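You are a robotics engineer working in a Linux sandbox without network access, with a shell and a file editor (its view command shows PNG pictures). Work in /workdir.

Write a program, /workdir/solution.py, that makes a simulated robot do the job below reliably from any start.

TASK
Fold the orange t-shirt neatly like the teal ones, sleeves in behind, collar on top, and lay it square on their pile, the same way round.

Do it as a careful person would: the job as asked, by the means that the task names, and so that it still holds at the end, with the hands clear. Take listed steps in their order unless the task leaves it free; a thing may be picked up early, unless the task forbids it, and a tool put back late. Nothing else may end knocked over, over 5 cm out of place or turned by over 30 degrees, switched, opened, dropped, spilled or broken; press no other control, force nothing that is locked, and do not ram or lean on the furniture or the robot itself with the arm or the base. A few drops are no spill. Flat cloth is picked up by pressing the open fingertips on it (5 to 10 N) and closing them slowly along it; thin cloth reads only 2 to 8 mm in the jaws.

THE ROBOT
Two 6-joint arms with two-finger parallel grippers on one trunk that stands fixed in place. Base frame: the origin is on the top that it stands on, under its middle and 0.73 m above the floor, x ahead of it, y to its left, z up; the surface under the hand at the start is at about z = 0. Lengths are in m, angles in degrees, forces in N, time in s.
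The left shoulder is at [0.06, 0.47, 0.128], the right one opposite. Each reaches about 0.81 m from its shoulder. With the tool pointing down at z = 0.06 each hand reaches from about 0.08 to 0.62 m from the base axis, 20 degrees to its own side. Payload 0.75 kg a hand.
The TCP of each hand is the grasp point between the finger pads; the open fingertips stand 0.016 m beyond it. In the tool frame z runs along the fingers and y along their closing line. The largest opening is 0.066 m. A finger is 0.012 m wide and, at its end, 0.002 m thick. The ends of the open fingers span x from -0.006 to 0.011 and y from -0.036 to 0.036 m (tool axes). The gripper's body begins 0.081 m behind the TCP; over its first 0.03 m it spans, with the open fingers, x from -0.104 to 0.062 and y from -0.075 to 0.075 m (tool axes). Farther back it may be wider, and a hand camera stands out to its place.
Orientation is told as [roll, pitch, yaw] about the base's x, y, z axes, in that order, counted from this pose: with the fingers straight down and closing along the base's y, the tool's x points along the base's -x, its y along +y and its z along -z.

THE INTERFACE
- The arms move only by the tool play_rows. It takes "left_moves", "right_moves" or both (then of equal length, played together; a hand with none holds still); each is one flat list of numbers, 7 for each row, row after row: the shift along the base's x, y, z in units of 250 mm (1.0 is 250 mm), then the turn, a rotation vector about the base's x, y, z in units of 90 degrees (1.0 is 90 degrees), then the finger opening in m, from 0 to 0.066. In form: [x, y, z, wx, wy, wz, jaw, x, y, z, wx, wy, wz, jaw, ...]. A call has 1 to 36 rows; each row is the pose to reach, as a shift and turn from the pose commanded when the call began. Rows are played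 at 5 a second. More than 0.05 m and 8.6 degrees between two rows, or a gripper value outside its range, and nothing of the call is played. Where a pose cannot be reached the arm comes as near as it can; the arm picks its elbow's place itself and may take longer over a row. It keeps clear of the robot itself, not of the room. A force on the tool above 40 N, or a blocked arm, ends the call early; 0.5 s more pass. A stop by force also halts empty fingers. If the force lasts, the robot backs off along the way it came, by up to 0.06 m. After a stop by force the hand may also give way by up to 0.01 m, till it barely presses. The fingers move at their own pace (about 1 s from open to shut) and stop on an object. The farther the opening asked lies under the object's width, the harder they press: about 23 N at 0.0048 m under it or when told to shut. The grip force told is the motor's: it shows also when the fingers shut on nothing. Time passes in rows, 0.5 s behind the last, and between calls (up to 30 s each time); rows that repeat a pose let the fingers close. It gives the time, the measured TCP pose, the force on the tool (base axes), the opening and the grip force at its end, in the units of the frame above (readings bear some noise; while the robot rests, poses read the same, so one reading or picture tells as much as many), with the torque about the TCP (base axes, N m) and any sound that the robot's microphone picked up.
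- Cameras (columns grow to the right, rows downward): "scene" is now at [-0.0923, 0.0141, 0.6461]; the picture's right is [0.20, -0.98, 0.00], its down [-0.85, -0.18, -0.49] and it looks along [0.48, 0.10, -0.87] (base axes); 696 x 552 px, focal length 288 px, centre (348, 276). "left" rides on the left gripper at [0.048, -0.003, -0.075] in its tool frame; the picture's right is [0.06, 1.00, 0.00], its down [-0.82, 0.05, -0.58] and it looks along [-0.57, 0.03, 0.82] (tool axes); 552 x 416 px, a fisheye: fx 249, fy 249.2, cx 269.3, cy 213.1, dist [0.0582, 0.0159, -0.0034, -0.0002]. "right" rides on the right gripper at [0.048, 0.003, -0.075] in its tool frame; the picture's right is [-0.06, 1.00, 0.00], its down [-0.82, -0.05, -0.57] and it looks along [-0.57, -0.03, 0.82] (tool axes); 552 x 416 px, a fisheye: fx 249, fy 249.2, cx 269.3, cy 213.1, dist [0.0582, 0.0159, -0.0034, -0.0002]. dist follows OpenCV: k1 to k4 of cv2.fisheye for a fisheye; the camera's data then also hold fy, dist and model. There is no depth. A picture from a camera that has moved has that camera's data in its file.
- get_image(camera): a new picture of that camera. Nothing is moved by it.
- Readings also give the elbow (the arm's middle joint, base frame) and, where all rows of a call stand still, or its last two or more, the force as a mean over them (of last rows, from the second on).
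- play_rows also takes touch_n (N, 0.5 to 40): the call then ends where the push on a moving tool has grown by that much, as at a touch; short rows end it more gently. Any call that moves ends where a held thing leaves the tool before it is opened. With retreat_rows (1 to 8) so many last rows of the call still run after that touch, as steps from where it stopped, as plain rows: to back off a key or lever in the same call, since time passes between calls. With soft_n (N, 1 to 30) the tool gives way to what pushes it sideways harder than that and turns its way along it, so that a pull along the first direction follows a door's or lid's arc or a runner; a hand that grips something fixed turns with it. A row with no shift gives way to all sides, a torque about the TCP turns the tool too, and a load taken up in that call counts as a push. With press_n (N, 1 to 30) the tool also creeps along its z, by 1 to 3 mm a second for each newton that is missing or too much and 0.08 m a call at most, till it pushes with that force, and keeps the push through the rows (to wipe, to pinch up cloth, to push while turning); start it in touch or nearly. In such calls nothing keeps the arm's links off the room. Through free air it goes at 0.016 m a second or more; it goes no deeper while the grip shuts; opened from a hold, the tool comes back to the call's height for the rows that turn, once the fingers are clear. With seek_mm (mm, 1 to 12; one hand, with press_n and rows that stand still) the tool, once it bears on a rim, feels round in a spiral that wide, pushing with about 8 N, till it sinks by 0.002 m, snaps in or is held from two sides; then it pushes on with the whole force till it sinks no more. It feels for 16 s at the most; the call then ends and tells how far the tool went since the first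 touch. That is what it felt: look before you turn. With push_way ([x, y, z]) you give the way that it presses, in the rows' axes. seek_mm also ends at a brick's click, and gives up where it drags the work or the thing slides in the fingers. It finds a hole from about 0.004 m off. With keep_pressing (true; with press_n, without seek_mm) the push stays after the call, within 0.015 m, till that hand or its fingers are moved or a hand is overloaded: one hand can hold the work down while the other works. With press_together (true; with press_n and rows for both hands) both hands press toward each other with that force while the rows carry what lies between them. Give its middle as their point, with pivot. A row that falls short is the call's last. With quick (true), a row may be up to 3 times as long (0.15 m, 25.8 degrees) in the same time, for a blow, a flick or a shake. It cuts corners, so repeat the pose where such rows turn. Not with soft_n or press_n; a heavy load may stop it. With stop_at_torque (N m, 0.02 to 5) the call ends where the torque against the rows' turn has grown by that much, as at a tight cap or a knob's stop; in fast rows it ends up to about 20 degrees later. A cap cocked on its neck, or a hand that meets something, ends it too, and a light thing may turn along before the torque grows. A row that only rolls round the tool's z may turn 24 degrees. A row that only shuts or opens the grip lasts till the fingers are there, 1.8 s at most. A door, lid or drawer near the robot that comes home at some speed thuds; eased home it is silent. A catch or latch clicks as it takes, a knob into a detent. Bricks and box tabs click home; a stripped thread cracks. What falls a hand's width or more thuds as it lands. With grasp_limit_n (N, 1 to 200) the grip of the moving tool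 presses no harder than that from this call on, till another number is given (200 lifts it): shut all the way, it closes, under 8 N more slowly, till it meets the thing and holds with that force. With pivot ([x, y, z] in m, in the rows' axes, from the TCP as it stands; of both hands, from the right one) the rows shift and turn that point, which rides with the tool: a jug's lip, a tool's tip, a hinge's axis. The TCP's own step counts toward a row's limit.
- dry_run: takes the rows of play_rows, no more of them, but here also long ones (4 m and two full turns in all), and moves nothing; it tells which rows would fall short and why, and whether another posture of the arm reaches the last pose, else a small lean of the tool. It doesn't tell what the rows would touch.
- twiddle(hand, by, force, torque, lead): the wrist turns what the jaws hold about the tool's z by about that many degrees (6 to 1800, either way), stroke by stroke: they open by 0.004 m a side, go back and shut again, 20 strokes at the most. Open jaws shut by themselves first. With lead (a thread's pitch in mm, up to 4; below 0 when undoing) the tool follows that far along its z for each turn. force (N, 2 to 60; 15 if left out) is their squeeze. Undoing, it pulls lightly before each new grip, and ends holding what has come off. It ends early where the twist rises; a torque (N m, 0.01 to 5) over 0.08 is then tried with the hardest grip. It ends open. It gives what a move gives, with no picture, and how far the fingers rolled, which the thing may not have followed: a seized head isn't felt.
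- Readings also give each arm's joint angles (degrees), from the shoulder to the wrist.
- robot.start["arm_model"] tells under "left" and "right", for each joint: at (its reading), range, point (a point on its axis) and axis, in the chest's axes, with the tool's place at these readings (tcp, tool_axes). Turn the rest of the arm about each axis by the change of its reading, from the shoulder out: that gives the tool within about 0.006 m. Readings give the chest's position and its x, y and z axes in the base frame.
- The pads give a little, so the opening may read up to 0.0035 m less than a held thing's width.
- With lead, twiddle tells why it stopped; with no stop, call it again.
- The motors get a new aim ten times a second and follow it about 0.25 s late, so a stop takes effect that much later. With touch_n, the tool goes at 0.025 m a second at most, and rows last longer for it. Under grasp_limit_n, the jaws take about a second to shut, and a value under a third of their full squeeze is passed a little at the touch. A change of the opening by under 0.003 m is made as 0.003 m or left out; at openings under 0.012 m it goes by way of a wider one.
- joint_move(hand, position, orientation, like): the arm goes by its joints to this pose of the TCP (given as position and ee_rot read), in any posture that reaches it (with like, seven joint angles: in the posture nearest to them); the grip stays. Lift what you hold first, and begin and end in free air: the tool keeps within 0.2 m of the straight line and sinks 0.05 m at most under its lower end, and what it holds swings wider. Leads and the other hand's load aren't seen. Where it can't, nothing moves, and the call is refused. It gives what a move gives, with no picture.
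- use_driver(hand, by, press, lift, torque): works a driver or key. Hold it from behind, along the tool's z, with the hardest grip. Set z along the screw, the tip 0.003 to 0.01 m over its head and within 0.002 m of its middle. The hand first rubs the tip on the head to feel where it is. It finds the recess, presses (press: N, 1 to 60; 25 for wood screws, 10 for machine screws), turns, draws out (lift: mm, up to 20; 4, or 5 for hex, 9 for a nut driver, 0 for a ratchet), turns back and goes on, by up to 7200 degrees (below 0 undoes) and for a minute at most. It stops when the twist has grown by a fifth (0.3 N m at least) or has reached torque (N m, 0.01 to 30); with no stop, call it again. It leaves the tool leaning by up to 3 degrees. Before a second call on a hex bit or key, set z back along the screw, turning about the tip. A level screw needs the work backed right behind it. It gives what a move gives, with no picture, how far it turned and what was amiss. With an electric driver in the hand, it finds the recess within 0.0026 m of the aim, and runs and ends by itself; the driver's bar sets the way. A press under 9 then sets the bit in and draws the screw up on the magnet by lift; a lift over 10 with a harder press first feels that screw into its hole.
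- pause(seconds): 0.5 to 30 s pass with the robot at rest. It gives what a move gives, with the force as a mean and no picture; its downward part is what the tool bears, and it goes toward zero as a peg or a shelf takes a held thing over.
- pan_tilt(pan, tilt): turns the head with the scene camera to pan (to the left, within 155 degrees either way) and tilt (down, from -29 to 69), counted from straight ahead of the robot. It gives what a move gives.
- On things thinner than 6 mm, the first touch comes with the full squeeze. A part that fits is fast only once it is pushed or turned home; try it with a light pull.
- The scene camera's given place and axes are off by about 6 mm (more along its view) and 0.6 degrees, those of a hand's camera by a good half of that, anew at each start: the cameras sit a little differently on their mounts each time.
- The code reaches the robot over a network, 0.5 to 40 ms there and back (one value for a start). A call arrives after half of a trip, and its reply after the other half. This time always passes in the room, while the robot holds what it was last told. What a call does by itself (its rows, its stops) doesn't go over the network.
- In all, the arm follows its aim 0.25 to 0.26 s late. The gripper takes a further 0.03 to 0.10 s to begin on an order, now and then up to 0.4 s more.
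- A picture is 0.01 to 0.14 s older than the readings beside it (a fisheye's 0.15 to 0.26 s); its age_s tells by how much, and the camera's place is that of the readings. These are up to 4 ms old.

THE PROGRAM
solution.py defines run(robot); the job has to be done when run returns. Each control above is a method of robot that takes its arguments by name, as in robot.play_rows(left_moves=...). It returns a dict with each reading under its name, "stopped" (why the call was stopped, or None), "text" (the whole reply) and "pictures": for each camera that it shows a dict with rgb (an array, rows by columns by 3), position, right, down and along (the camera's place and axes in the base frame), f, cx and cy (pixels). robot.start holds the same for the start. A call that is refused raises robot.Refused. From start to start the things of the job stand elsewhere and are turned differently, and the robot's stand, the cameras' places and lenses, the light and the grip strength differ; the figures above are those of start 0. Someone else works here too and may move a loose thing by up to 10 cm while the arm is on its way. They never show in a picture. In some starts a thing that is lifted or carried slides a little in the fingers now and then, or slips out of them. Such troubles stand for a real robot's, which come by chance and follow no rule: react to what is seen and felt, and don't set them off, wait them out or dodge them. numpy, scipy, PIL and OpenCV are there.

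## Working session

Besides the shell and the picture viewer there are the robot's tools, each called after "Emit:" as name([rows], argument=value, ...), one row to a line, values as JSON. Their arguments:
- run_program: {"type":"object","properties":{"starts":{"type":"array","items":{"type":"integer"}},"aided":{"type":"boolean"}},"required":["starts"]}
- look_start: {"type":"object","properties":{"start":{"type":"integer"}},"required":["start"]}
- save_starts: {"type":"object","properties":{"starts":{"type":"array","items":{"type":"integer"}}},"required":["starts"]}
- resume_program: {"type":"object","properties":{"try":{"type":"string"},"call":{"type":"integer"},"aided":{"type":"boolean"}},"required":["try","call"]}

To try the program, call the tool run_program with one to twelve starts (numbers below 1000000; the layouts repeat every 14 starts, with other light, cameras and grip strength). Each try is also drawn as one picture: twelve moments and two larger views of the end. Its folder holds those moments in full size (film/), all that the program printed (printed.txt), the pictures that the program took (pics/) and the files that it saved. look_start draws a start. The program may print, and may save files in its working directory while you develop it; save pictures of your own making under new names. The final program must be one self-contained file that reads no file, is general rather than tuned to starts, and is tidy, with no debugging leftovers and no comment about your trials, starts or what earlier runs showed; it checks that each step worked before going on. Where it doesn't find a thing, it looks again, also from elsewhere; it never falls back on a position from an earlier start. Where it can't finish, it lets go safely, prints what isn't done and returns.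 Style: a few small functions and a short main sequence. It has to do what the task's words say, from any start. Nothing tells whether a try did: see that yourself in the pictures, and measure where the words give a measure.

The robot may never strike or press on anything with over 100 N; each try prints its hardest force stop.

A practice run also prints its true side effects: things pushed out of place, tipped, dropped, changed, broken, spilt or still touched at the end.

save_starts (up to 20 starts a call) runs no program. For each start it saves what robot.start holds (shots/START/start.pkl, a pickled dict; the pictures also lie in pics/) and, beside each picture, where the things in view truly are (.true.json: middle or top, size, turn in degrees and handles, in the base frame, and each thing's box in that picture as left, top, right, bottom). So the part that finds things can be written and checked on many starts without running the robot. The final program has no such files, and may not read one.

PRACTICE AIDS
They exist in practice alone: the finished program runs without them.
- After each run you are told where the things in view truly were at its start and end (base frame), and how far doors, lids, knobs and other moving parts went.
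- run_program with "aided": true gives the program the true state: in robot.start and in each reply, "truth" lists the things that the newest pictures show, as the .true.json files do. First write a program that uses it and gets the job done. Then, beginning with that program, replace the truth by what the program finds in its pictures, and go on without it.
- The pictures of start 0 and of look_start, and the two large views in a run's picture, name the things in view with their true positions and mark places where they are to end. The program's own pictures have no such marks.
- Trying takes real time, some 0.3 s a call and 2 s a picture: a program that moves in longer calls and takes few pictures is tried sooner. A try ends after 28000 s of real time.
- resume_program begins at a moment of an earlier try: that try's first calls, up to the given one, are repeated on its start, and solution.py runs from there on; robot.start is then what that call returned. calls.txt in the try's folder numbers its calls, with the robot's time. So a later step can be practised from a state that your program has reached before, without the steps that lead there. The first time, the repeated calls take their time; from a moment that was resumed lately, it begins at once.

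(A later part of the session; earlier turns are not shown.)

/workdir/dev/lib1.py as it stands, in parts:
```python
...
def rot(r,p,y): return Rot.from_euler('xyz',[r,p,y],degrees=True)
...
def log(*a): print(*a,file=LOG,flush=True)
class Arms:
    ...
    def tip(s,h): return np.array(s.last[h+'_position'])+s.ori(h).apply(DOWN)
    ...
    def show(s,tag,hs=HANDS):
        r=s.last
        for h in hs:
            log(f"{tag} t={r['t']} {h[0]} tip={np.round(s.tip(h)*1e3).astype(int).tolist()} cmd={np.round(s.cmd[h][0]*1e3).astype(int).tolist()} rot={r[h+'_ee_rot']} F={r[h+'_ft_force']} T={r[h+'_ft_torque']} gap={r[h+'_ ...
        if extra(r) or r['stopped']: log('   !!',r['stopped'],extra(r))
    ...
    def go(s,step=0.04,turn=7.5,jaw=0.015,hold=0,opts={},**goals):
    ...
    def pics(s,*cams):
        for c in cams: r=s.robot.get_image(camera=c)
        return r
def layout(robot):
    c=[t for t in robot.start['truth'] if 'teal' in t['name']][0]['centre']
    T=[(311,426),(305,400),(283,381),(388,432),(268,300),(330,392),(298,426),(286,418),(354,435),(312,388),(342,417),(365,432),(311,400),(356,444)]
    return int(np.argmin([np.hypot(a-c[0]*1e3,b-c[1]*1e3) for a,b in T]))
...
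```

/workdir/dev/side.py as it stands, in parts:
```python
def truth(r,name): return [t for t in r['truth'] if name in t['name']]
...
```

View /tmp/a.png

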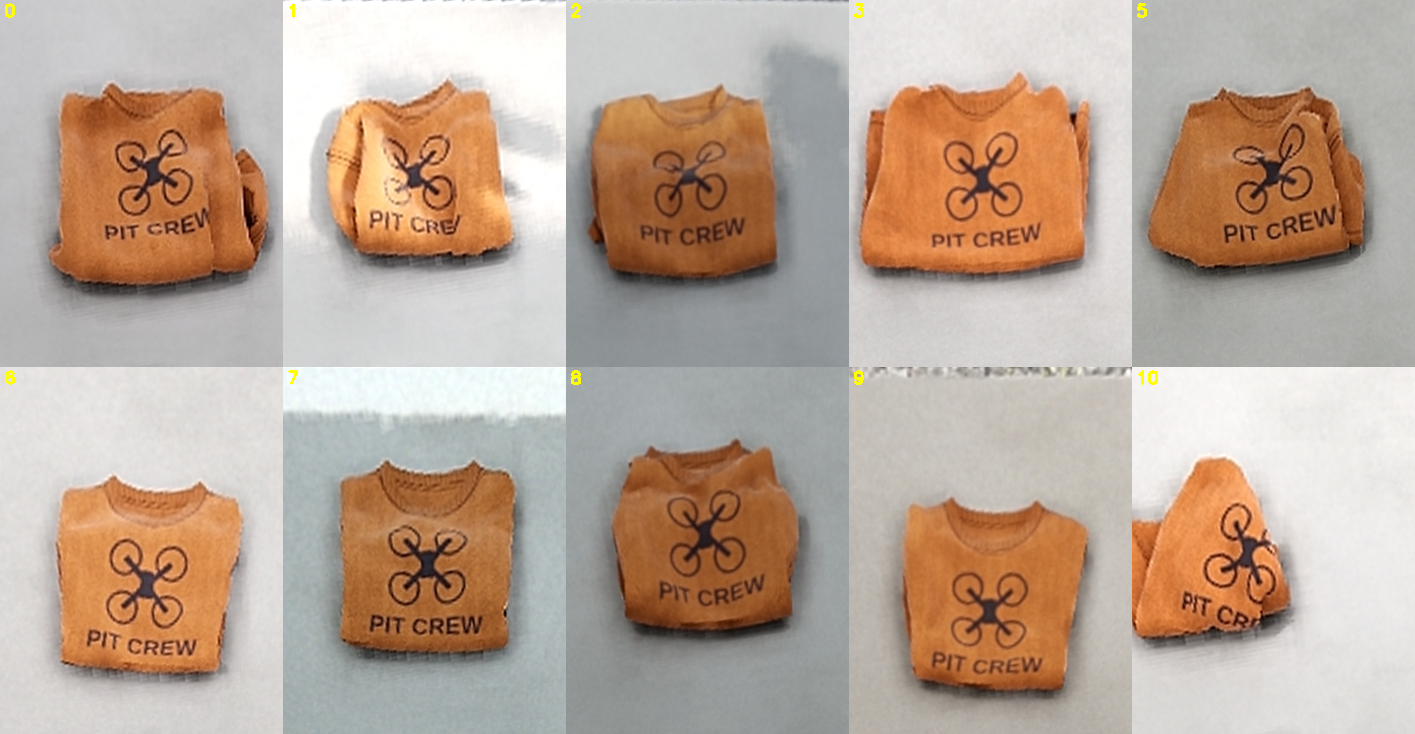

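View /tmp/b.png

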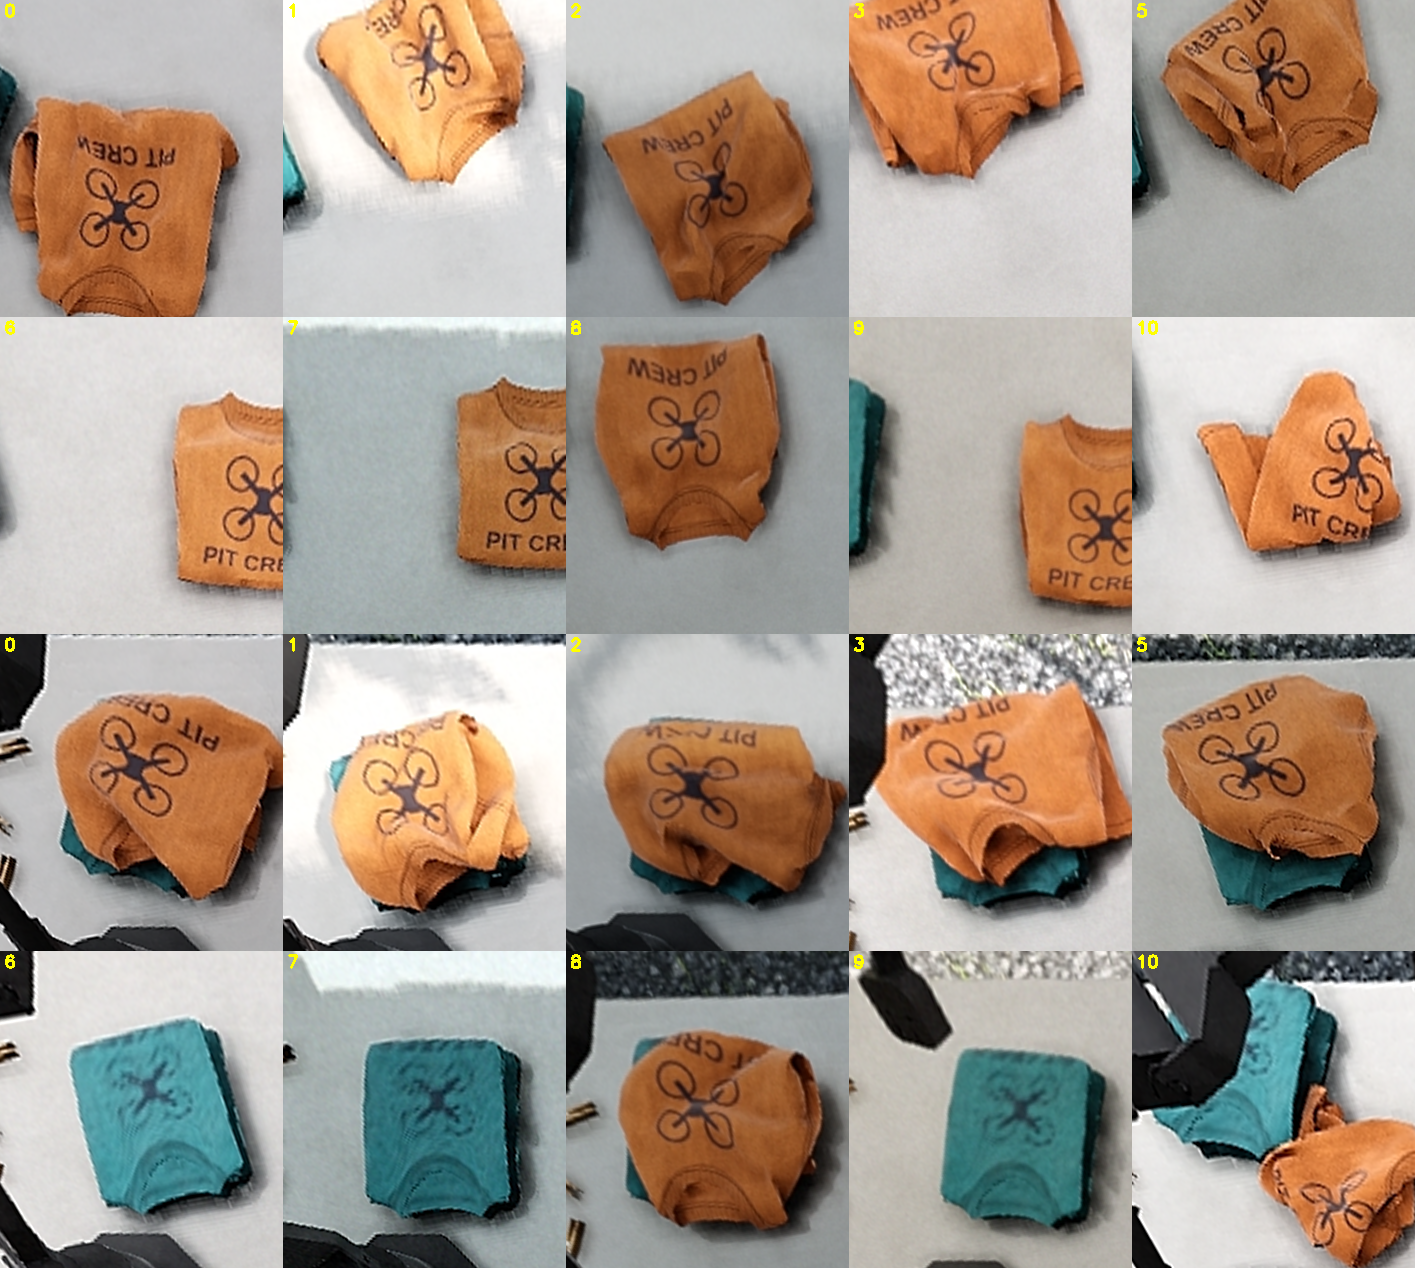

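```bash
cd /workdir; tail -n +27 runs/007_start7/log.txt | cut -c1-210 | head -22; grep "^shut" runs/007_start10/log.txt | cut -c1-14,120-190;  grep -c . runs/007_start10/log.txt; grep -h "^shut" runs/007_start[0-9]/log.txt | sed 's/.*gap=//' | cut -d' ' -f1 | tr '\n' ' '
```

```text
{'name': 'orange t-shirt', 'centre': [0.29, 0.0, 0.007], 'corners': [[0.464, 0.109, 0.005], [0.059, 0.083, 0.013], [0.067, -0.101, 0.013], [0.476, -0.084, 0.02]], 'top_z': 0.024, 'own_corners': [[0.066, 0.022, 
above t=39.2 l tip=[258, 56, 57] cmd=[257, 52, 50] rot=[-0.5, 16.6, 93.2] F=[0.7, -1.0, 3.1] T=[0.13, 0.01, 0.0] gap=0.0458 gf=0.1
above t=39.2 r tip=[264, -70, 56] cmd=[263, -68, 50] rot=[-0.4, 16.7, -87.3] F=[1.2, 0.6, 2.6] T=[-0.15, 0.06, 0.05] gap=0.0458 gf=0.0
press t=41.2 l tip=[259, 51, 6] cmd=[257, 52, -7] rot=[-0.9, 17.5, 93.0] F=[1.0, -0.1, 10.4] T=[0.16, 0.24, -0.07] gap=0.0448 gf=0.1
press t=41.2 r tip=[265, -64, 7] cmd=[263, -68, -7] rot=[0.6, 18.1, -86.7] F=[1.5, -1.0, 13.8] T=[-0.17, -0.01, 0.02] gap=0.0451 gf=0.1
shut t=43.7 l tip=[258, 52, 6] cmd=[257, 52, 1] rot=[-0.9, 17.0, 93.2] F=[1.7, -2.5, 5.9] T=[-0.08, -0.12, 0.01] gap=0.0077 gf=8.5
shut t=43.7 r tip=[265, -65, 7] cmd=[263, -68, 1] rot=[0.2, 17.9, -87.1] F=[0.6, 0.7, 9.2] T=[0.25, -0.16, -0.09] gap=0.0084 gf=11.8
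up t=46.2 l tip=[436, 65, 128] cmd=[437, 62, 150] rot=[-23.8, 13.2, 86.6] F=[0.6, 0.7, -4.3] T=[0.03, 0.11, 0.02] gap=0.007 gf=7.6
up t=46.2 r tip=[442, -61, 128] cmd=[443, -58, 150] rot=[23.2, 13.9, -80.4] F=[5.2, 5.9, -0.9] T=[-0.11, 0.21, 0.01] gap=0.0077 gf=9.8
down t=48.3 l tip=[243, 53, 101] cmd=[107, 44, 25] rot=[-22.3, 13.6, 86.4] F=[2.6, -8.1, -0.2] T=[0.2, 0.0, 0.05] gap=0.007 gf=7.8
down t=48.3 r tip=[239, -71, 97] cmd=[114, -76, 25] rot=[21.2, 14.0, -81.3] F=[2.6, 8.6, -0.3] T=[-0.24, 0.09, -0.09] gap=0.0077 gf=9.7
   !! None ['left hand out of reach, approached as far as the arm can: row 8 (row 8: joint 6 at its end (1 is at the shoulder); short by 0.011 m and 1.0 degrees)']
{'name': 'orange t-shirt', 'centre': [0.286, -0.002, 0.014], 'corners': [[0.397, 0.101, 0.007], [0.203, 0.1, 0.02], [0.2, -0.102, 0.007], [0.394, -0.104, 0.011]], 'top_z': 0.04, 'own_corners': [[0.266, 0.035, 0
press t=55.4 l tip=[439, 14, 70] cmd=[306, -4, 4] rot=[-13.9, -3.8, 84.7] F=[11.6, -14.5, 1.2] T=[0.14, 0.1, 0.01] gap=0.0661 gf=0.1
turned t=61.5 l tip=[408, 165, 94] cmd=[286, 148, 4] rot=[-16.6, -0.7, -94.8] F=[-7.7, 6.8, -2.2] T=[-0.15, -0.16, 0.05] gap=0.0661 gf=0.1
{'name': 'orange t-shirt', 'centre': [0.286, -0.002, 0.014], 'corners': [[0.397, 0.101, 0.007], [0.203, 0.1, 0.02], [0.2, -0.102, 0.007], [0.394, -0.104, 0.011]], 'top_z': 0.04, 'own_corners': [[0.266, 0.035, 0
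press t=70.5 l tip=[463, 77, 124] cmd=[306, -86, -8] rot=[-10.2, 1.7, 123.8] F=[4.9, -3.5, -0.1] T=[-0.05, -0.04, 0.0] gap=0.0598 gf=0.1
shut t=73.4 l tip=[464, 76, 139] cmd=[306, -86, -1] rot=[-10.2, 2.6, 123.7] F=[-3.8, 4.3, -3.7] T=[-0.1, -0.13, 0.01] gap=0.0 gf=17.9
laid t=82.8 l tip=[439, 648, 215] cmd=[286, 492, 60] rot=[-24.4, -17.3, -54.0] F=[-8.8, -5.6, -3.6] T=[-0.12, 0.12, -0.06] gap=0.0 gf=17.0
[{'name': 'orange t-shirt', 'centre': [0.286, -0.002, 0.014], 'corners': [[0.397, 0.101, 0.007], [0.203, 0.1, 0.02], [0.2, -0.102, 0.007], [0.394, -0.104, 0.011]], 'top_z': 0.04, 'own_corners': [[0.266, 0.035, 
shut t=7.5 l tp=0.0046 gf=4.2
shut t=7.5 r t043 gf=3.7
shut t=24.9 l .0024 gf=26.4
shut t=24.9 r .0038 gf=26.3
shut t=43.3 l .0067 gf=11.0
shut t=43.3 r 0.0 gf=20.6
shut t=76.2 l =0.007 gf=12.3
49
0.0035 0.0035 0.0039 0.0044 0.0064 0.0068 0.0075 0.0044 0.0041 0.0041 0.0037 0.0051 0.0071 0.0075 0.005 0.0045 0.0042 0.0034 0.004 0.0062 0.008 0.0062 0.0039 0.0031 0.0043 0.0051 0.0047 0.007 0.0046 0.0038 0.003 0.0046 0.0042 0.003 0.011 0.0029 0.004 0.005 0.0047 0.0047 0.0068 0.0 0.0046 0.0032 0.0038 0.0035 0.0077 0.0084 0.0 0.0055 0.0034 0.0036 0.005 0.0072 0.0074 0.0118 0.004 0.004 0.004 0.004 0.007 0.0073 0.0 
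```

```bash
cd /workdir; ls; ls runs; wc -l dev/*.py; cat dev/lib1.py
```

```text
dev
pics
runs
shots
solution.py
start0
002_start4
003_start0
004_start0
004_start8
005_start0
005_start1
005_start2
005_start3
005_start5
005_start6
006_start0
006_start1
006_start10
006_start2
006_start3
006_start5
006_start6
006_start7
006_start8
006_start9
007_start0
007_start1
007_start10
007_start2
007_start3
007_start5
007_start6
007_start7
007_start8
007_start9
   62 dev/cal.py
   17 dev/e1.py
   18 dev/e2.py
   20 dev/e3.py
   75 dev/e4.py
   69 dev/e5.py
   20 dev/fake.py
   38 dev/lib0.py
   72 dev/lib1.py
   24 dev/side.py
   27 dev/view.py
  442 total
import numpy as np, cv2, time
from scipy.spatial.transform import Rotation as Rot
HANDS=('left','right')
DOWN=np.array([0,0,-0.016])
def rot(r,p,y): return Rot.from_euler('xyz',[r,p,y],degrees=True)
def extra(r):
    return [l for l in r['text'].split('\n') if not l.startswith(('left_','right_','chest','head','t:')) and 'joints allow' not in l]
def reach(h,tip,R):
    w=np.array(tip)+R.apply([0,0,0.216]); return np.linalg.norm(w-[0.06,0.47 if h=='left' else -0.47,0.128])
def ok(h,tip,R):
    sh=np.array([0.06,0.47 if h=='left' else -0.47,0.128])
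    d=np.array(tip)+R.apply([0,0,0.216])-sh; L=np.linalg.norm(d)
    if L>0.594: return False
    el=np.arcsin(d[2]/L)-np.arccos(np.clip((L*L+0.3**2-0.3059**2)/(2*L*0.3),-1,1))
    f=np.r_[d[:2]/np.linalg.norm(d[:2])*np.cos(el),np.sin(el)]
    return f@R.apply([0,0,-1])>np.cos(np.radians(121))
def within(h,tip,R):
    out=np.array(tip)+[0,0,0.216]-[0.06,0.47 if h=='left' else -0.47,0.128]
    ax=np.cross([0,0,-1.],out); ax/=np.linalg.norm(ax)
    for a in np.arange(0,70,0.5):
        Q=Rot.from_rotvec(ax*np.radians(a))*R
        if ok(h,tip,Q): break
    return Q
LOG=open('log.txt','w')
def log(*a): print(*a,file=LOG,flush=True)
class Arms:
    def __init__(s,robot):
        s.robot=robot; s.last=robot.start; s.t0=time.time()
        s.cmd={h:[s.tip(h),s.ori(h),s.last[h+'_finger_gap']] for h in HANDS}
    def tip(s,h): return np.array(s.last[h+'_position'])+s.ori(h).apply(DOWN)
    def ori(s,h): return rot(*s.last[h+'_ee_rot'])
    def show(s,tag,hs=HANDS):
        r=s.last
        for h in hs:
            log(f"{tag} t={r['t']} {h[0]} tip={np.round(s.tip(h)*1e3).astype(int).tolist()} cmd={np.round(s.cmd[h][0]*1e3).astype(int).tolist()} rot={r[h+'_ee_rot']} F={r[h+'_ft_force']} T={r[h+'_ft_torque']} gap={r[h+'_finger_gap']} gf={r[h+'_grasp_force']}")
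        if extra(r) or r['stopped']: log('   !!',r['stopped'],extra(r))
    def rows(s,h,p):
        P,R,_=s.cmd[h]; P=P-R.apply(DOWN)
        return [float(v) for q,r,g in p for v in (*((q-r.apply(DOWN)-P)/0.25),*((r*R.inv()).as_rotvec()/(np.pi/2)),min(g,0.066))]
    def play(s,paths,**kw):
        n=len(next(iter(paths.values())))
        for h,p in paths.items():
            m=max(reach(h,q,r) for q,r,g in p)
            if m>0.598: log('   reach',h,round(m,3))
        for i in range(0,n,36):
            s.last=s.robot.play_rows(**{h+'_moves':s.rows(h,p[i:i+36]) for h,p in paths.items()},**kw)
            for h,p in paths.items():
                s.cmd[h]=list(p[i:i+36][-1])
                if s.last['stopped'] or 'press_n' in kw: s.cmd[h][0]=s.tip(h)
            if s.last['stopped']: break
        return s.last
    def go(s,step=0.04,turn=7.5,jaw=0.015,hold=0,opts={},**goals):
        ways={h:[tuple(s.cmd[h])]+[ (np.array(p,float),within(h,p,r),g) for p,r,g in (w if isinstance(w,list) else [w])] for h,w in goals.items()}
        paths={h:[] for h in ways}
        for k in range(1,len(next(iter(ways.values())))):
            n=max(1,*[int(np.ceil(max(np.linalg.norm(w[k][0]-w[k-1][0])/step,np.degrees((w[k][1]*w[k-1][1].inv()).magnitude())/turn,abs(w[k][2]-w[k-1][2])/jaw))) for w in ways.values()])
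            for h,w in ways.items():
                (p0,r0,g0),(p1,r1,g1)=w[k-1],w[k]
                d=(r1*r0.inv()).as_rotvec()
                paths[h]+=[(p0+(p1-p0)*t,Rot.from_rotvec(d*t)*r0,g0+(g1-g0)*t) for t in np.arange(1,n+1)/n]
        for h in paths: paths[h]+=[paths[h][-1]]*hold
        return s.play(paths,**opts)
    def pics(s,*cams):
        for c in cams: r=s.robot.get_image(camera=c)
        return r
def layout(robot):
    c=[t for t in robot.start['truth'] if 'teal' in t['name']][0]['centre']
    T=[(311,426),(305,400),(283,381),(388,432),(268,300),(330,392),(298,426),(286,418),(354,435),(312,388),(342,417),(365,432),(311,400),(356,444)]
    return int(np.argmin([np.hypot(a-c[0]*1e3,b-c[1]*1e3) for a,b in T]))
def S(u,v,z):
    a=np.radians(1.9)
    return np.array([0.0595+u*np.cos(a)-v*np.sin(a),-0.0075+u*np.sin(a)+v*np.cos(a),z])
```

```bash
cd /workdir; cat dev/side.py; cat dev/e5.py; cat dev/view.py; cat dev/cal.py; cat dev/fake.py
```

```text
def truth(r,name): return [t for t in r['truth'] if name in t['name']]
def seq(ws): return {h:[w[h] for w in ws] for h in ws[0]}
def shut(A,hs,slow=1):
    g=A.cmd[hs[0]][2]; n=int((g-0.014)/0.007)+1
    plan=[(0.0012*(i%2)-0.0012,g+(0.014-g)*(i+1)/n) for i in range(n)]+[(0.0015*j,0) for j in range(1,6)]
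    A.play({h:[(A.cmd[h][0]+[0,0,dz],A.cmd[h][1],q) for dz,q in plan] for h in hs}); A.show('shut',hs)
PARK=dict(left=((0.25,0.30,0.14),rot(0,0,0),0.05),right=((0.25,-0.30,0.14),rot(0,0,0),0.05))
def side(A,o,ang,s,g,lean,h,slow):
    far,near=('left','right') if s>0 else ('right','left')
    def P(u,v,z): return np.r_[o+rot(0,0,ang).apply([u,s*v,0])[:2],z]
    def both(v,z,g,roll=0,sp=0):
        return {far:(P(0.385+sp,v,z),rot(0,0,ang)*rot(s*roll,0,0)*rot(0,-35,0),g),near:(P(0.05-sp,v,z),rot(0,0,ang)*rot(0,15,0),g)}
    V=0.097
    w=both(V,0.05,g); f=w[far]; n=w[near]
    A.go(**{far:[(f[0]+[0,0,0.06],f[1],g),f],near:[((0.15,-0.03*s,0.11),n[1],g),n]},step=0.048,turn=8.4); A.show('above')
    A.pics('left','right')
    A.go(**seq([both(V,0.015,g),both(V,-0.009,g)]),step=0.015); A.show('press')
    shut(A,HANDS,slow)
    A.go(**seq([both(V-0.02,0.035,0),both(V-0.085,h*0.75,0,-lean*0.7,0.004),both(V-0.135,h,0,-lean,0.004)]),step=0.03); A.show('up')
    A.go(**seq([both(V-0.09,h*0.7,0,-lean,0.004),both(V-0.045,0.06,0,-lean*0.7,0.004),both(V-0.005,0.025,0,0,0.004),both(V+0.005,0.015,0,0,0.004)]),step=0.025); A.show('down')
    A.go(**both(V+0.005,0.015,0.03,0,0.004),jaw=1)
    w=both(V-0.01,0.08,0.03,0,0.004)
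    A.go(**{far:[w[far],(w[far][0]+[0,0,0.03],w[far][1],0.04),PARK[far]],near:[w[near],((0.16,-0.08*s,0.12),w[near][1],0.04),PARK[near]]},step=0.048,turn=8.4); A.show('off')
    r=A.pics('scene'); t=truth(r,'orange')[0]; log(t); return t
def frame(t):
    c=np.array(t['corners'])[:,:2]; neck=np.array(t['neck'])[:2]
    o=np.argsort(-np.linalg.norm(c-neck,axis=1)); e=c[o[:2]].mean(0); d=c[o[2:]].mean(0)-e
    return e,neck,np.degrees(np.arctan2(d[1],d[0]))
def halfZ(A,t,H,g):
    hem,neck,ang=frame(t)
    def both(x,z,g,p=0,lean=18):
        return {h:(np.r_[neck+rot(0,0,ang).apply([x,s*0.066,0])[:2],z],rot(0,0,ang)*rot(0,p,0)*rot(-s*lean,0,0)*rot(0,0,s*90),g) for h,s in (('left',1),('right',-1))}
    A.go(**seq([both(-0.035,0.12,g),both(-0.035,0.05,g)]),step=0.048,turn=8.4); A.show('above'); A.pics('left','right')
    A.go(**seq([both(-0.035,0.015,g),both(-0.035,-0.007,g)]),step=0.015); A.show('press')
    shut(A,HANDS)
    A.go(**seq([both(-0.05,0.1,0),both(-0.02,H-0.08,0,-15,30),both(-0.01,H,0,-25,35)]),step=0.04); A.show('up'); A.pics('scene')
    A.go(**seq([both(-0.15,H-0.03,0,-20,30),both(-0.26,(H+0.2)/2-0.02,0,-10),both(-0.345,0.19,0,0)]),step=0.03); A.show('near'); log(truth(A.pics('scene'),'orange'))
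    A.go(**seq([both(-0.28,0.19,0,10),both(-0.2,0.14,0,20),both(-0.13,0.07,0,20),both(-0.095,0.03,0,15)]),step=0.025); A.show('down')
    A.go(**both(-0.095,0.03,0.035,15),jaw=1)
    w=both(-0.09,0.1,0.035)
    A.go(**{h:[w[h],(PARK[h][0],w[h][1],0.05)] for h in HANDS},step=0.048)
    t=truth(A.pics('scene'),'orange')[0]; log(t); return t
def halfR(A,t,H,g):
    hem,neck,ang=frame(t)
    def both(x,z,g,p=0,lean=18):
        return {h:(np.r_[neck+rot(0,0,ang).apply([x-0.222,s*0.06,0])[:2],z],rot(0,0,ang)*rot(0,p,0)*rot(-s*lean,0,0)*rot(0,0,s*90),g) for h,s in (('left',1),('right',-1))}
    A.go(**seq([both(0,0.12,g),both(0,0.05,g)]),step=0.048,turn=8.4); A.show('above'); A.pics('left','right')
    A.go(**seq([both(0,0.015,g),both(0,-0.007,g)]),step=0.015); A.show('press')
    shut(A,HANDS)
    A.go(**seq([both(0.03,0.06,0),both(0.17,H-0.05,0,-15),both(0.18,H,0,-25)]),step=0.03); A.show('up'); A.pics('scene')
    A.go(**seq([both(0.05,H-0.02,0,-25),both(-0.05,0.1,0,-20),both(-0.13,0.045,0,-10),both(-0.15,0.025,0,-5)]),step=0.03); A.show('down')
    A.go(**both(-0.15,0.025,0.035,-5),jaw=1)
    w=both(-0.14,0.1,0.035)
    A.go(**{h:[w[h],(PARK[h][0],w[h][1],0.05)] for h in HANDS},step=0.048)
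    t=truth(A.pics('scene'),'orange')[0]; log(t); return t
def yaws(A,p,y1,g,n=4):
    p0,R,_=A.cmd['left']; y0=A.yaw; A.yaw=y1
    return [(p0+(np.array(p)-p0)*t,rot(0,0,y0+(y1-y0)*t),g) for t in np.arange(1,n+1)/n]
def twist(A,t,pile,z):
    e,neck,ang=frame(t); c=(e+neck)/2; pa=pile['yaw']-90
    goal=np.array(pile['centre'][:2])+rot(0,0,pa).apply([0,-0.27,0])[:2]; goal[0]=max(goal[0],0.22)
    A.yaw=90; A.go(left=yaws(A,np.r_[c,0.06],ang+90,0.066,1)); A.go(left=yaws(A,np.r_[c,z],ang+90,0.066,1),step=0.015); A.show('press',['left'])
    A.go(left=yaws(A,np.r_[goal,z],pa-90,0.066),turn=7); A.show('turned',['left'])
    A.go(left=yaws(A,np.r_[goal,0.08],pa-90,0.066,1)+[((0.4,0.42,0.17),rot(0,0,pa),0.066)],turn=8.4)
    t=truth(A.pics('scene'),'orange')[0]; log(t); return t
def drag(A,t,pile,zc,du,lean):
    e,neck,ang=frame(t); ang=ang+180 if ang<0 else ang-180; pa=pile['yaw']-90
    cs=np.array(t['corners'])[:,:2]; c=(e+neck)/2; half=np.sort((cs-c)@rot(0,0,ang).apply([0,1,0])[:2])[2:].mean()
    def P(v,z,g,r=0): return (np.r_[c+rot(0,0,ang).apply([du,half+v,0])[:2],z],rot(0,0,ang)*rot(-r,0,0),g)
    def W(v,z,g,r=0): return (np.r_[np.array(pile['centre'][:2])+rot(0,0,pa).apply([du,half+v,0])[:2],z],rot(0,0,pa)*rot(-r,0,0),g)
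    A.go(left=[P(-0.017,0.09,0.06),P(-0.017,0.05,0.06)],step=0.048); A.pics('left')
    A.go(left=[P(-0.017,0.015,0.06),P(-0.017,-0.008,0.06)],step=0.015); A.show('press',['left'])
    shut(A,['left']); A.pics('left')
    A.go(left=[P(-0.017,zc*0.6,0,lean*.6),W(-0.20,zc,0,lean)],step=0.02); A.pics('scene')
    A.go(left=[W(-0.12,zc,0,lean)],step=0.02); A.pics('scene')
    A.go(left=[W(-0.06,(zc+0.06)/2,0,lean),W(-0.025,0.06,0,lean)],step=0.02); A.show('laid',['left']); A.pics('scene','left')
    A.go(left=W(-0.025,0.06,0.035,lean),jaw=1)
    A.go(left=[W(0.02,0.11,0.035,lean),W(-0.05,0.2,0.035),((0.36,0.1,0.22),rot(0,0,0),0.04)],step=0.048)
def run(robot):
    A=Arms(robot); k=layout(robot); pile=max(truth(robot.start,'teal'),key=lambda t:t['centre'][2])
    f,H,g2,zp,zc,du,lean={0:(halfZ,0.43,0.05,0,0.08,0,45),1:(halfZ,0.36,0.05,0.004,0.11,0,45),2:(halfZ,0.30,0.05,-0.004,0.14,0,45),3:(halfZ,0.40,0.04,0,0.08,0.04,45),5:(halfZ,0.33,0.04,0.004,0.11,0.04,45),
       6:(halfR,0.18,0.045,0,0.09,0,0),7:(halfR,0.15,0.045,0.004,0.12,0,20),8:(halfZ,0.36,0.06,0,0.065,0,60),9:(halfR,0.20,0.045,-0.004,0.10,0,60),10:(halfZ,0.33,0.05,0.008,0.10,-0.02,45)}[k]
    log(k,f,H,g2,zp,zc,du,lean)
    robot.pan_tilt(pan=10,tilt=60); A.pics('scene')
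    t=side(A,np.array([0.0595,-0.0075]),1.9,1,0.045,10,0.175,1)
    c=np.array(t['own_corners'])[:,:2]; d=c[2]-c[1]
    ang=1.9+np.degrees(np.arctan2(d[1],d[0])-np.arctan2(-0.074,0.35))
    o=c[1]+rot(0,0,ang).apply([0,0.1665,0])[:2]
    t=side(A,o,ang,-1,0.045,10,0.17,1)
    t=f(A,t,H,g2)
    t=twist(A,t,pile,zp)
    drag(A,t,pile,zc,du,lean)
    r=A.pics('scene');log(r['truth'], time.time()-A.t0)
import cv2,numpy as np,json,glob,sys,os
def load(path):
    p={k:(np.array(v) if isinstance(v,list) else v) for k,v in json.load(open(path[:-4]+'.json')).items()}
    p['rgb']=cv2.imread(path)[:,:,::-1].copy(); return p
def project(p,P):
    d=P-p['position']
    x,y,z=d@p['right'],d@p['down'],d@p['along']
    if p.get('model')=='fisheye':
        r=np.hypot(x,y)+1e-9;th=np.arctan2(r,z);k=p['dist']
        td=th*(1+k[0]*th**2+k[1]*th**4+k[2]*th**6+k[3]*th**8)
        return p['cx']+p['f']*td*x/r,p['cy']+p['fy']*td*y/r
    return p['cx']+p['f']*x/z,p['cy']+p['f']*y/z
def top(p,x0,x1,y0,y1,z,res=0.001):
    xs=x1-res*np.arange(round((x1-x0)/res));ys=y1-res*np.arange(round((y1-y0)/res))
    X,Y=np.meshgrid(xs,ys,indexing='ij')
    u,v=project(p,np.stack([X,Y,np.full_like(X,z)],-1))
    return cv2.remap(p['rgb'],u.astype('f4'),v.astype('f4'),cv2.INTER_CUBIC)
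def sheet(ims,n,out='/tmp/a.png',labels=None):
    h=max(i.shape[0] for i in ims);w=max(i.shape[1] for i in ims)
    S=np.zeros((h*((len(ims)+n-1)//n),w*n,3),'u1')
    for k,i in enumerate(ims):
        S[k//n*h:k//n*h+i.shape[0],k%n*w:k%n*w+i.shape[1]]=i
        if labels: cv2.putText(S,str(labels[k]),(k%n*w+4,k//n*h+16),0,0.55,(255,255,0),2)
    cv2.imwrite(out,S[:,:,::-1])
def pics(run,cam): return sorted(glob.glob(f'{run}/pics/*_{cam}.png'))
def runs(n): return sorted(glob.glob(f'/workdir/runs/{n:03d}_*'),key=lambda s:int(s.split('start')[-1].split('_')[0]))
def small(i,f): return cv2.resize(i,None,fx=f,fy=f,interpolation=cv2.INTER_AREA)
import sys;sys.path.insert(0,'/workdir/dev')
from view import *
from scipy.optimize import least_squares
from scipy.spatial import cKDTree
from scipy.spatial.transform import Rotation as Rot
import pickle
def rays(p,uv):
    x=(uv[:,0]-p['cx'])/p['f'];y=(uv[:,1]-p['cy'])/p.get('fy',p['f'])
    if p.get('model')=='fisheye':
        td=np.hypot(x,y)+1e-9;th=td.copy();k=p['dist']
        for _ in range(8): th=td/(1+k[0]*th**2+k[1]*th**4+k[2]*th**6+k[3]*th**8)
        x,y,z=x/td*np.sin(th),y/td*np.sin(th),np.cos(th)
    else: z=np.ones_like(x)
    return np.outer(x,p['right'])+np.outer(y,p['down'])+np.outer(z,p['along'])
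def hit(o,d,z): return (o+d*((z-o[2])/np.minimum(d[:,2],-1e-3))[:,None])[:,:2]
def warm(rgb):
    f=cv2.GaussianBlur(rgb.astype('f4'),(0,0),0.8)
    return (f[...,0]-f[...,2])/(f.sum(-1)+30)
def biggest(m):
    cs,_=cv2.findContours(m.astype('u1'),cv2.RETR_EXTERNAL,cv2.CHAIN_APPROX_NONE)
    return max(cs,key=cv2.contourArea)[:,0]
def outline(p):
    T=top(p,-0.05,0.65,-0.45,0.4,0.003)
    c=biggest(cv2.morphologyEx((warm(T)>0.11).astype('u1'),cv2.MORPH_OPEN,np.ones((3,3))))
    return np.c_[0.65-c[:,1]*1e-3,0.4-c[:,0]*1e-3]
def edge_px(p):
    w=warm(p['rgb']);m=(w>0.11).astype('u1');g=cv2.GaussianBlur(p['rgb'].astype('f4').mean(-1),(0,0),1)
    c=biggest(cv2.morphologyEx(m,cv2.MORPH_OPEN,np.ones((3,3))))
    lo=cv2.erode(g,np.ones((13,13)));ref=np.median(g[m>0])
    H,W=m.shape
    ok=(lo[c[:,1],c[:,0]]>0.45*ref)&(c[:,0]>3)&(c[:,0]<W-4)&(c[:,1]>3)&(c[:,1]<H-4)
    return c[ok][::3].astype(float)
def register(p,tip,out):
    d=rays(p,edge_px(p));o=p['position'];d=d[d[:,2]<-0.25];tree=cKDTree(out)
    def pts(q):
        R=Rot.from_rotvec(q[3:]);return hit(tip+q[:3]+R.apply(o-tip),R.apply(d),0.003)
    q=np.zeros(6)
    for sc in (0.02,0.006,0.002):
        def f(q):
            P=pts(q);e=tree.query(P)[0]*np.abs(d[:,2])
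            return np.r_[np.sqrt(np.log1p((e/sc)**2))*np.sqrt(40/len(d))*sc/0.002*.7,q[:3]/0.008,q[3:]/0.06]
        q=least_squares(f,q,diff_step=None,x_scale=[.01]*3+[.05]*3).x
    e=tree.query(pts(q))[0]
    return q,np.median(e),len(d),pts(q)
if __name__=='__main__':
    TR=np.array([[0.054,0.159],[0.065,-0.174],[0.415,-0.248],[0.397,0.256]])
    ims=[]
    for r in runs(5):
        S=load(pics(r,'scene')[0]);out=outline(S)
        cor=np.array([out[np.argmax(out@np.array(v))] for v in ([-1,.6],[-1,-.6],[.2,-1],[.2,1])])
        print(r[-7:],'map err',np.round((cor-TR)*1e3).astype(int).tolist())
        im=top(S,-0.05,0.65,-0.45,0.4,0.003)
        for h,ax in (('left',[0.048,-0.003,-0.091]),('right',[0.048,0.003,-0.091])):
            for k in (0,1):
                p=load(pics(r,h)[k])
                tip=p['position']+0.102*p['along']+np.array(p['down'])*(-0.013)
                q,e,n,P=register(p,tip,out)
                print('  ',h,k,np.round(q[:3]*1e3,1),np.round(np.degrees(q[3:]),1),round(e*1e3,1),n)
                if k:
                    for x,y in P: cv2.circle(im,(int((0.4-y)*1e3),int((0.65-x)*1e3)),1,(255,0,0) if h=='left' else (0,0,255),-1)
        ims.append(small(im,0.55))
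    sheet(ims,3)
import pickle,json,sys,os,numpy as np
src=open('/workdir/solution.py').read()
os.chdir('/tmp')
class Fake:
    def __init__(s,k):
        s.start=pickle.load(open(f'/workdir/shots/{k}/start.pkl','rb')); s.start['truth']=json.load(open(f'/workdir/shots/{k}/pics/000_scene.true.json'))['things']; s.t=0
    def play_rows(s,**k):
        for h in ('left','right'):
            if h+'_moves' in k:
                m=np.array(k[h+'_moves']).reshape(-1,7);d=np.diff(np.vstack([np.zeros(7),m]),axis=0)
                from scipy.spatial.transform import Rotation as R
                r=R.from_rotvec(np.vstack([np.zeros(3),m[:,3:6]])*np.pi/2)
                a=np.degrees((r[1:]*r[:-1].inv()).magnitude()).max(); b=np.linalg.norm(d[:,:3],axis=1).max()*.25
                if a>8.6 or b>0.05: print('TOO LONG',s.t,a,b)
        s.t+=len(m)*.2+.5
        return s.start
    def get_image(s,camera): return s.start
    def pan_tilt(s,**k): return s.start
for k in map(int,sys.argv[1:]):
    G={};exec(src,G);f=Fake(k);G['run'](f);print(k,f.t); os.system('grep reach log.txt')
```

View /workdir/start0/pics/000_scene.png

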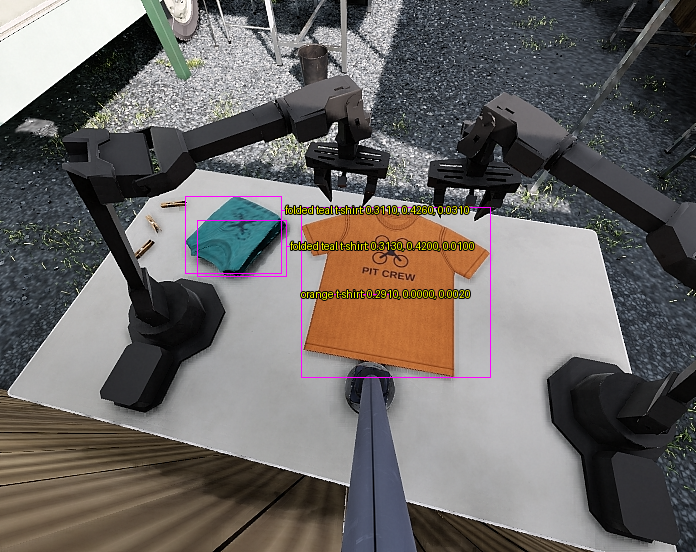

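```bash
cd /workdir; cat > dev/e6.py <<'E'
def tl(r):
    for t in truth(r,'teal'): log('   teal',np.round(np.array(t['centre'])*1e3).tolist(),t['yaw'])
def run(robot):
    A=Arms(robot); k=layout(robot); pile=max(truth(robot.start,'teal'),key=lambda t:t['centre'][2])
    mode,z={0:('top',0.046),1:('top',0.042),2:('top',0.038),3:('top',0.034),5:('pn',2),6:('pn',5),7:('side',0),8:('side',15),9:('top',0.050),10:('side',-10)}[k]
    log(k,mode,z); tl(robot.start)
    c=np.array(pile['centre'][:2]); a=pile['yaw']-90
    def W(d,z,da=0): return (np.r_[c+d,z],rot(0,0,a+da),0.066)
    if mode in('top','pn'):
        o=dict(press_n=z) if mode=='pn' else {}
        if mode=='pn': z=0.048
        A.go(left=[W([0,0],0.12),W([0,0],0.08)],step=0.048); A.show('above',['left']); A.pics('left')
        A.go(left=W([0,0],z),step=0.012); A.show('press',['left'])
        if o:
            A.go(left=W([0,0],z),hold=3,opts=o); z=A.tip('left')[2]; A.show('pressed',['left'])
        A.go(left=W([0.06,0.09],z),step=0.02,opts=o); A.show('moved',['left']); tl(A.pics('left'))
        A.go(left=W([0.06,0.09],z,60),step=0.02,turn=6,opts=o); A.show('turned',['left']); tl(A.pics('left'))
        A.go(left=W([0.0,0.0],z,0),step=0.015,turn=6,opts=o); A.show('back',['left']); tl(A.pics('left'))
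        A.go(left=W([0.0,0.0],0.12,0),step=0.04); A.show('up',['left']); tl(A.pics('left'))
    else:
        def V(v,h,s=1): return (np.r_[c+rot(0,0,a).apply([0,v,0])[:2],h],rot(0,0,a)*rot(s*z,0,0)*rot(0,0,90),0.066)
        A.go(left=[V(-0.125,0.12),V(-0.125,0.05)],step=0.048); A.show('above',['left']); A.pics('left')
        A.go(left=V(-0.125,0.016),step=0.015); A.show('down',['left'])
        A.go(left=V(0.0,0.016),step=0.02); A.show('pushed',['left']); tl(A.pics('left'))
        A.go(left=[V(-0.03,0.03),V(-0.03,0.1)],step=0.03); A.show('up',['left']); tl(A.pics('left'))
    A.pics('scene')
E
(cat dev/lib1.py; head -1 dev/side.py; cat dev/e6.py) > solution.py; python3 dev/fake.py 0 5 7; cat shots/0/pics/000_scene.true.json | head -c 2500
```

```text
0 11.000000000000002
5 17.7
7 8.0
{"time_s": 0.0, "things": [{"name": "orange t-shirt", "centre": [0.291, 0.0, 0.002], "corners": [[0.397, 0.256, 0.003], [0.054, 0.159, 0.002], [0.065, -0.174, 0.002], [0.415, -0.248, 0.003]], "top_z": 0.008, "own_corners": [[0.054, 0.159, 0.002], [0.065, -0.174, 0.002], [0.415, -0.248, 0.003], [0.397, 0.256, 0.003]], "lies_open": 1.0, "neck": [0.494, 0.007, 0.002], "box": [301, 207, 490, 377]}, {"name": "folded teal t-shirt", "centre": [0.311, 0.426, 0.031], "size": [0.189, 0.229, 0.021], "yaw": 71.0, "tilt": 0, "foot_top_z": [0.021, 0.042], "box": [185, 196, 281, 273]}, {"name": "folded teal t-shirt", "centre": [0.313, 0.42, 0.01], "size": [0.189, 0.229, 0.021], "yaw": 69.0, "tilt": 0, "foot_top_z": [-0.002, 0.022], "box": [197, 220, 286, 276]}]}
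```

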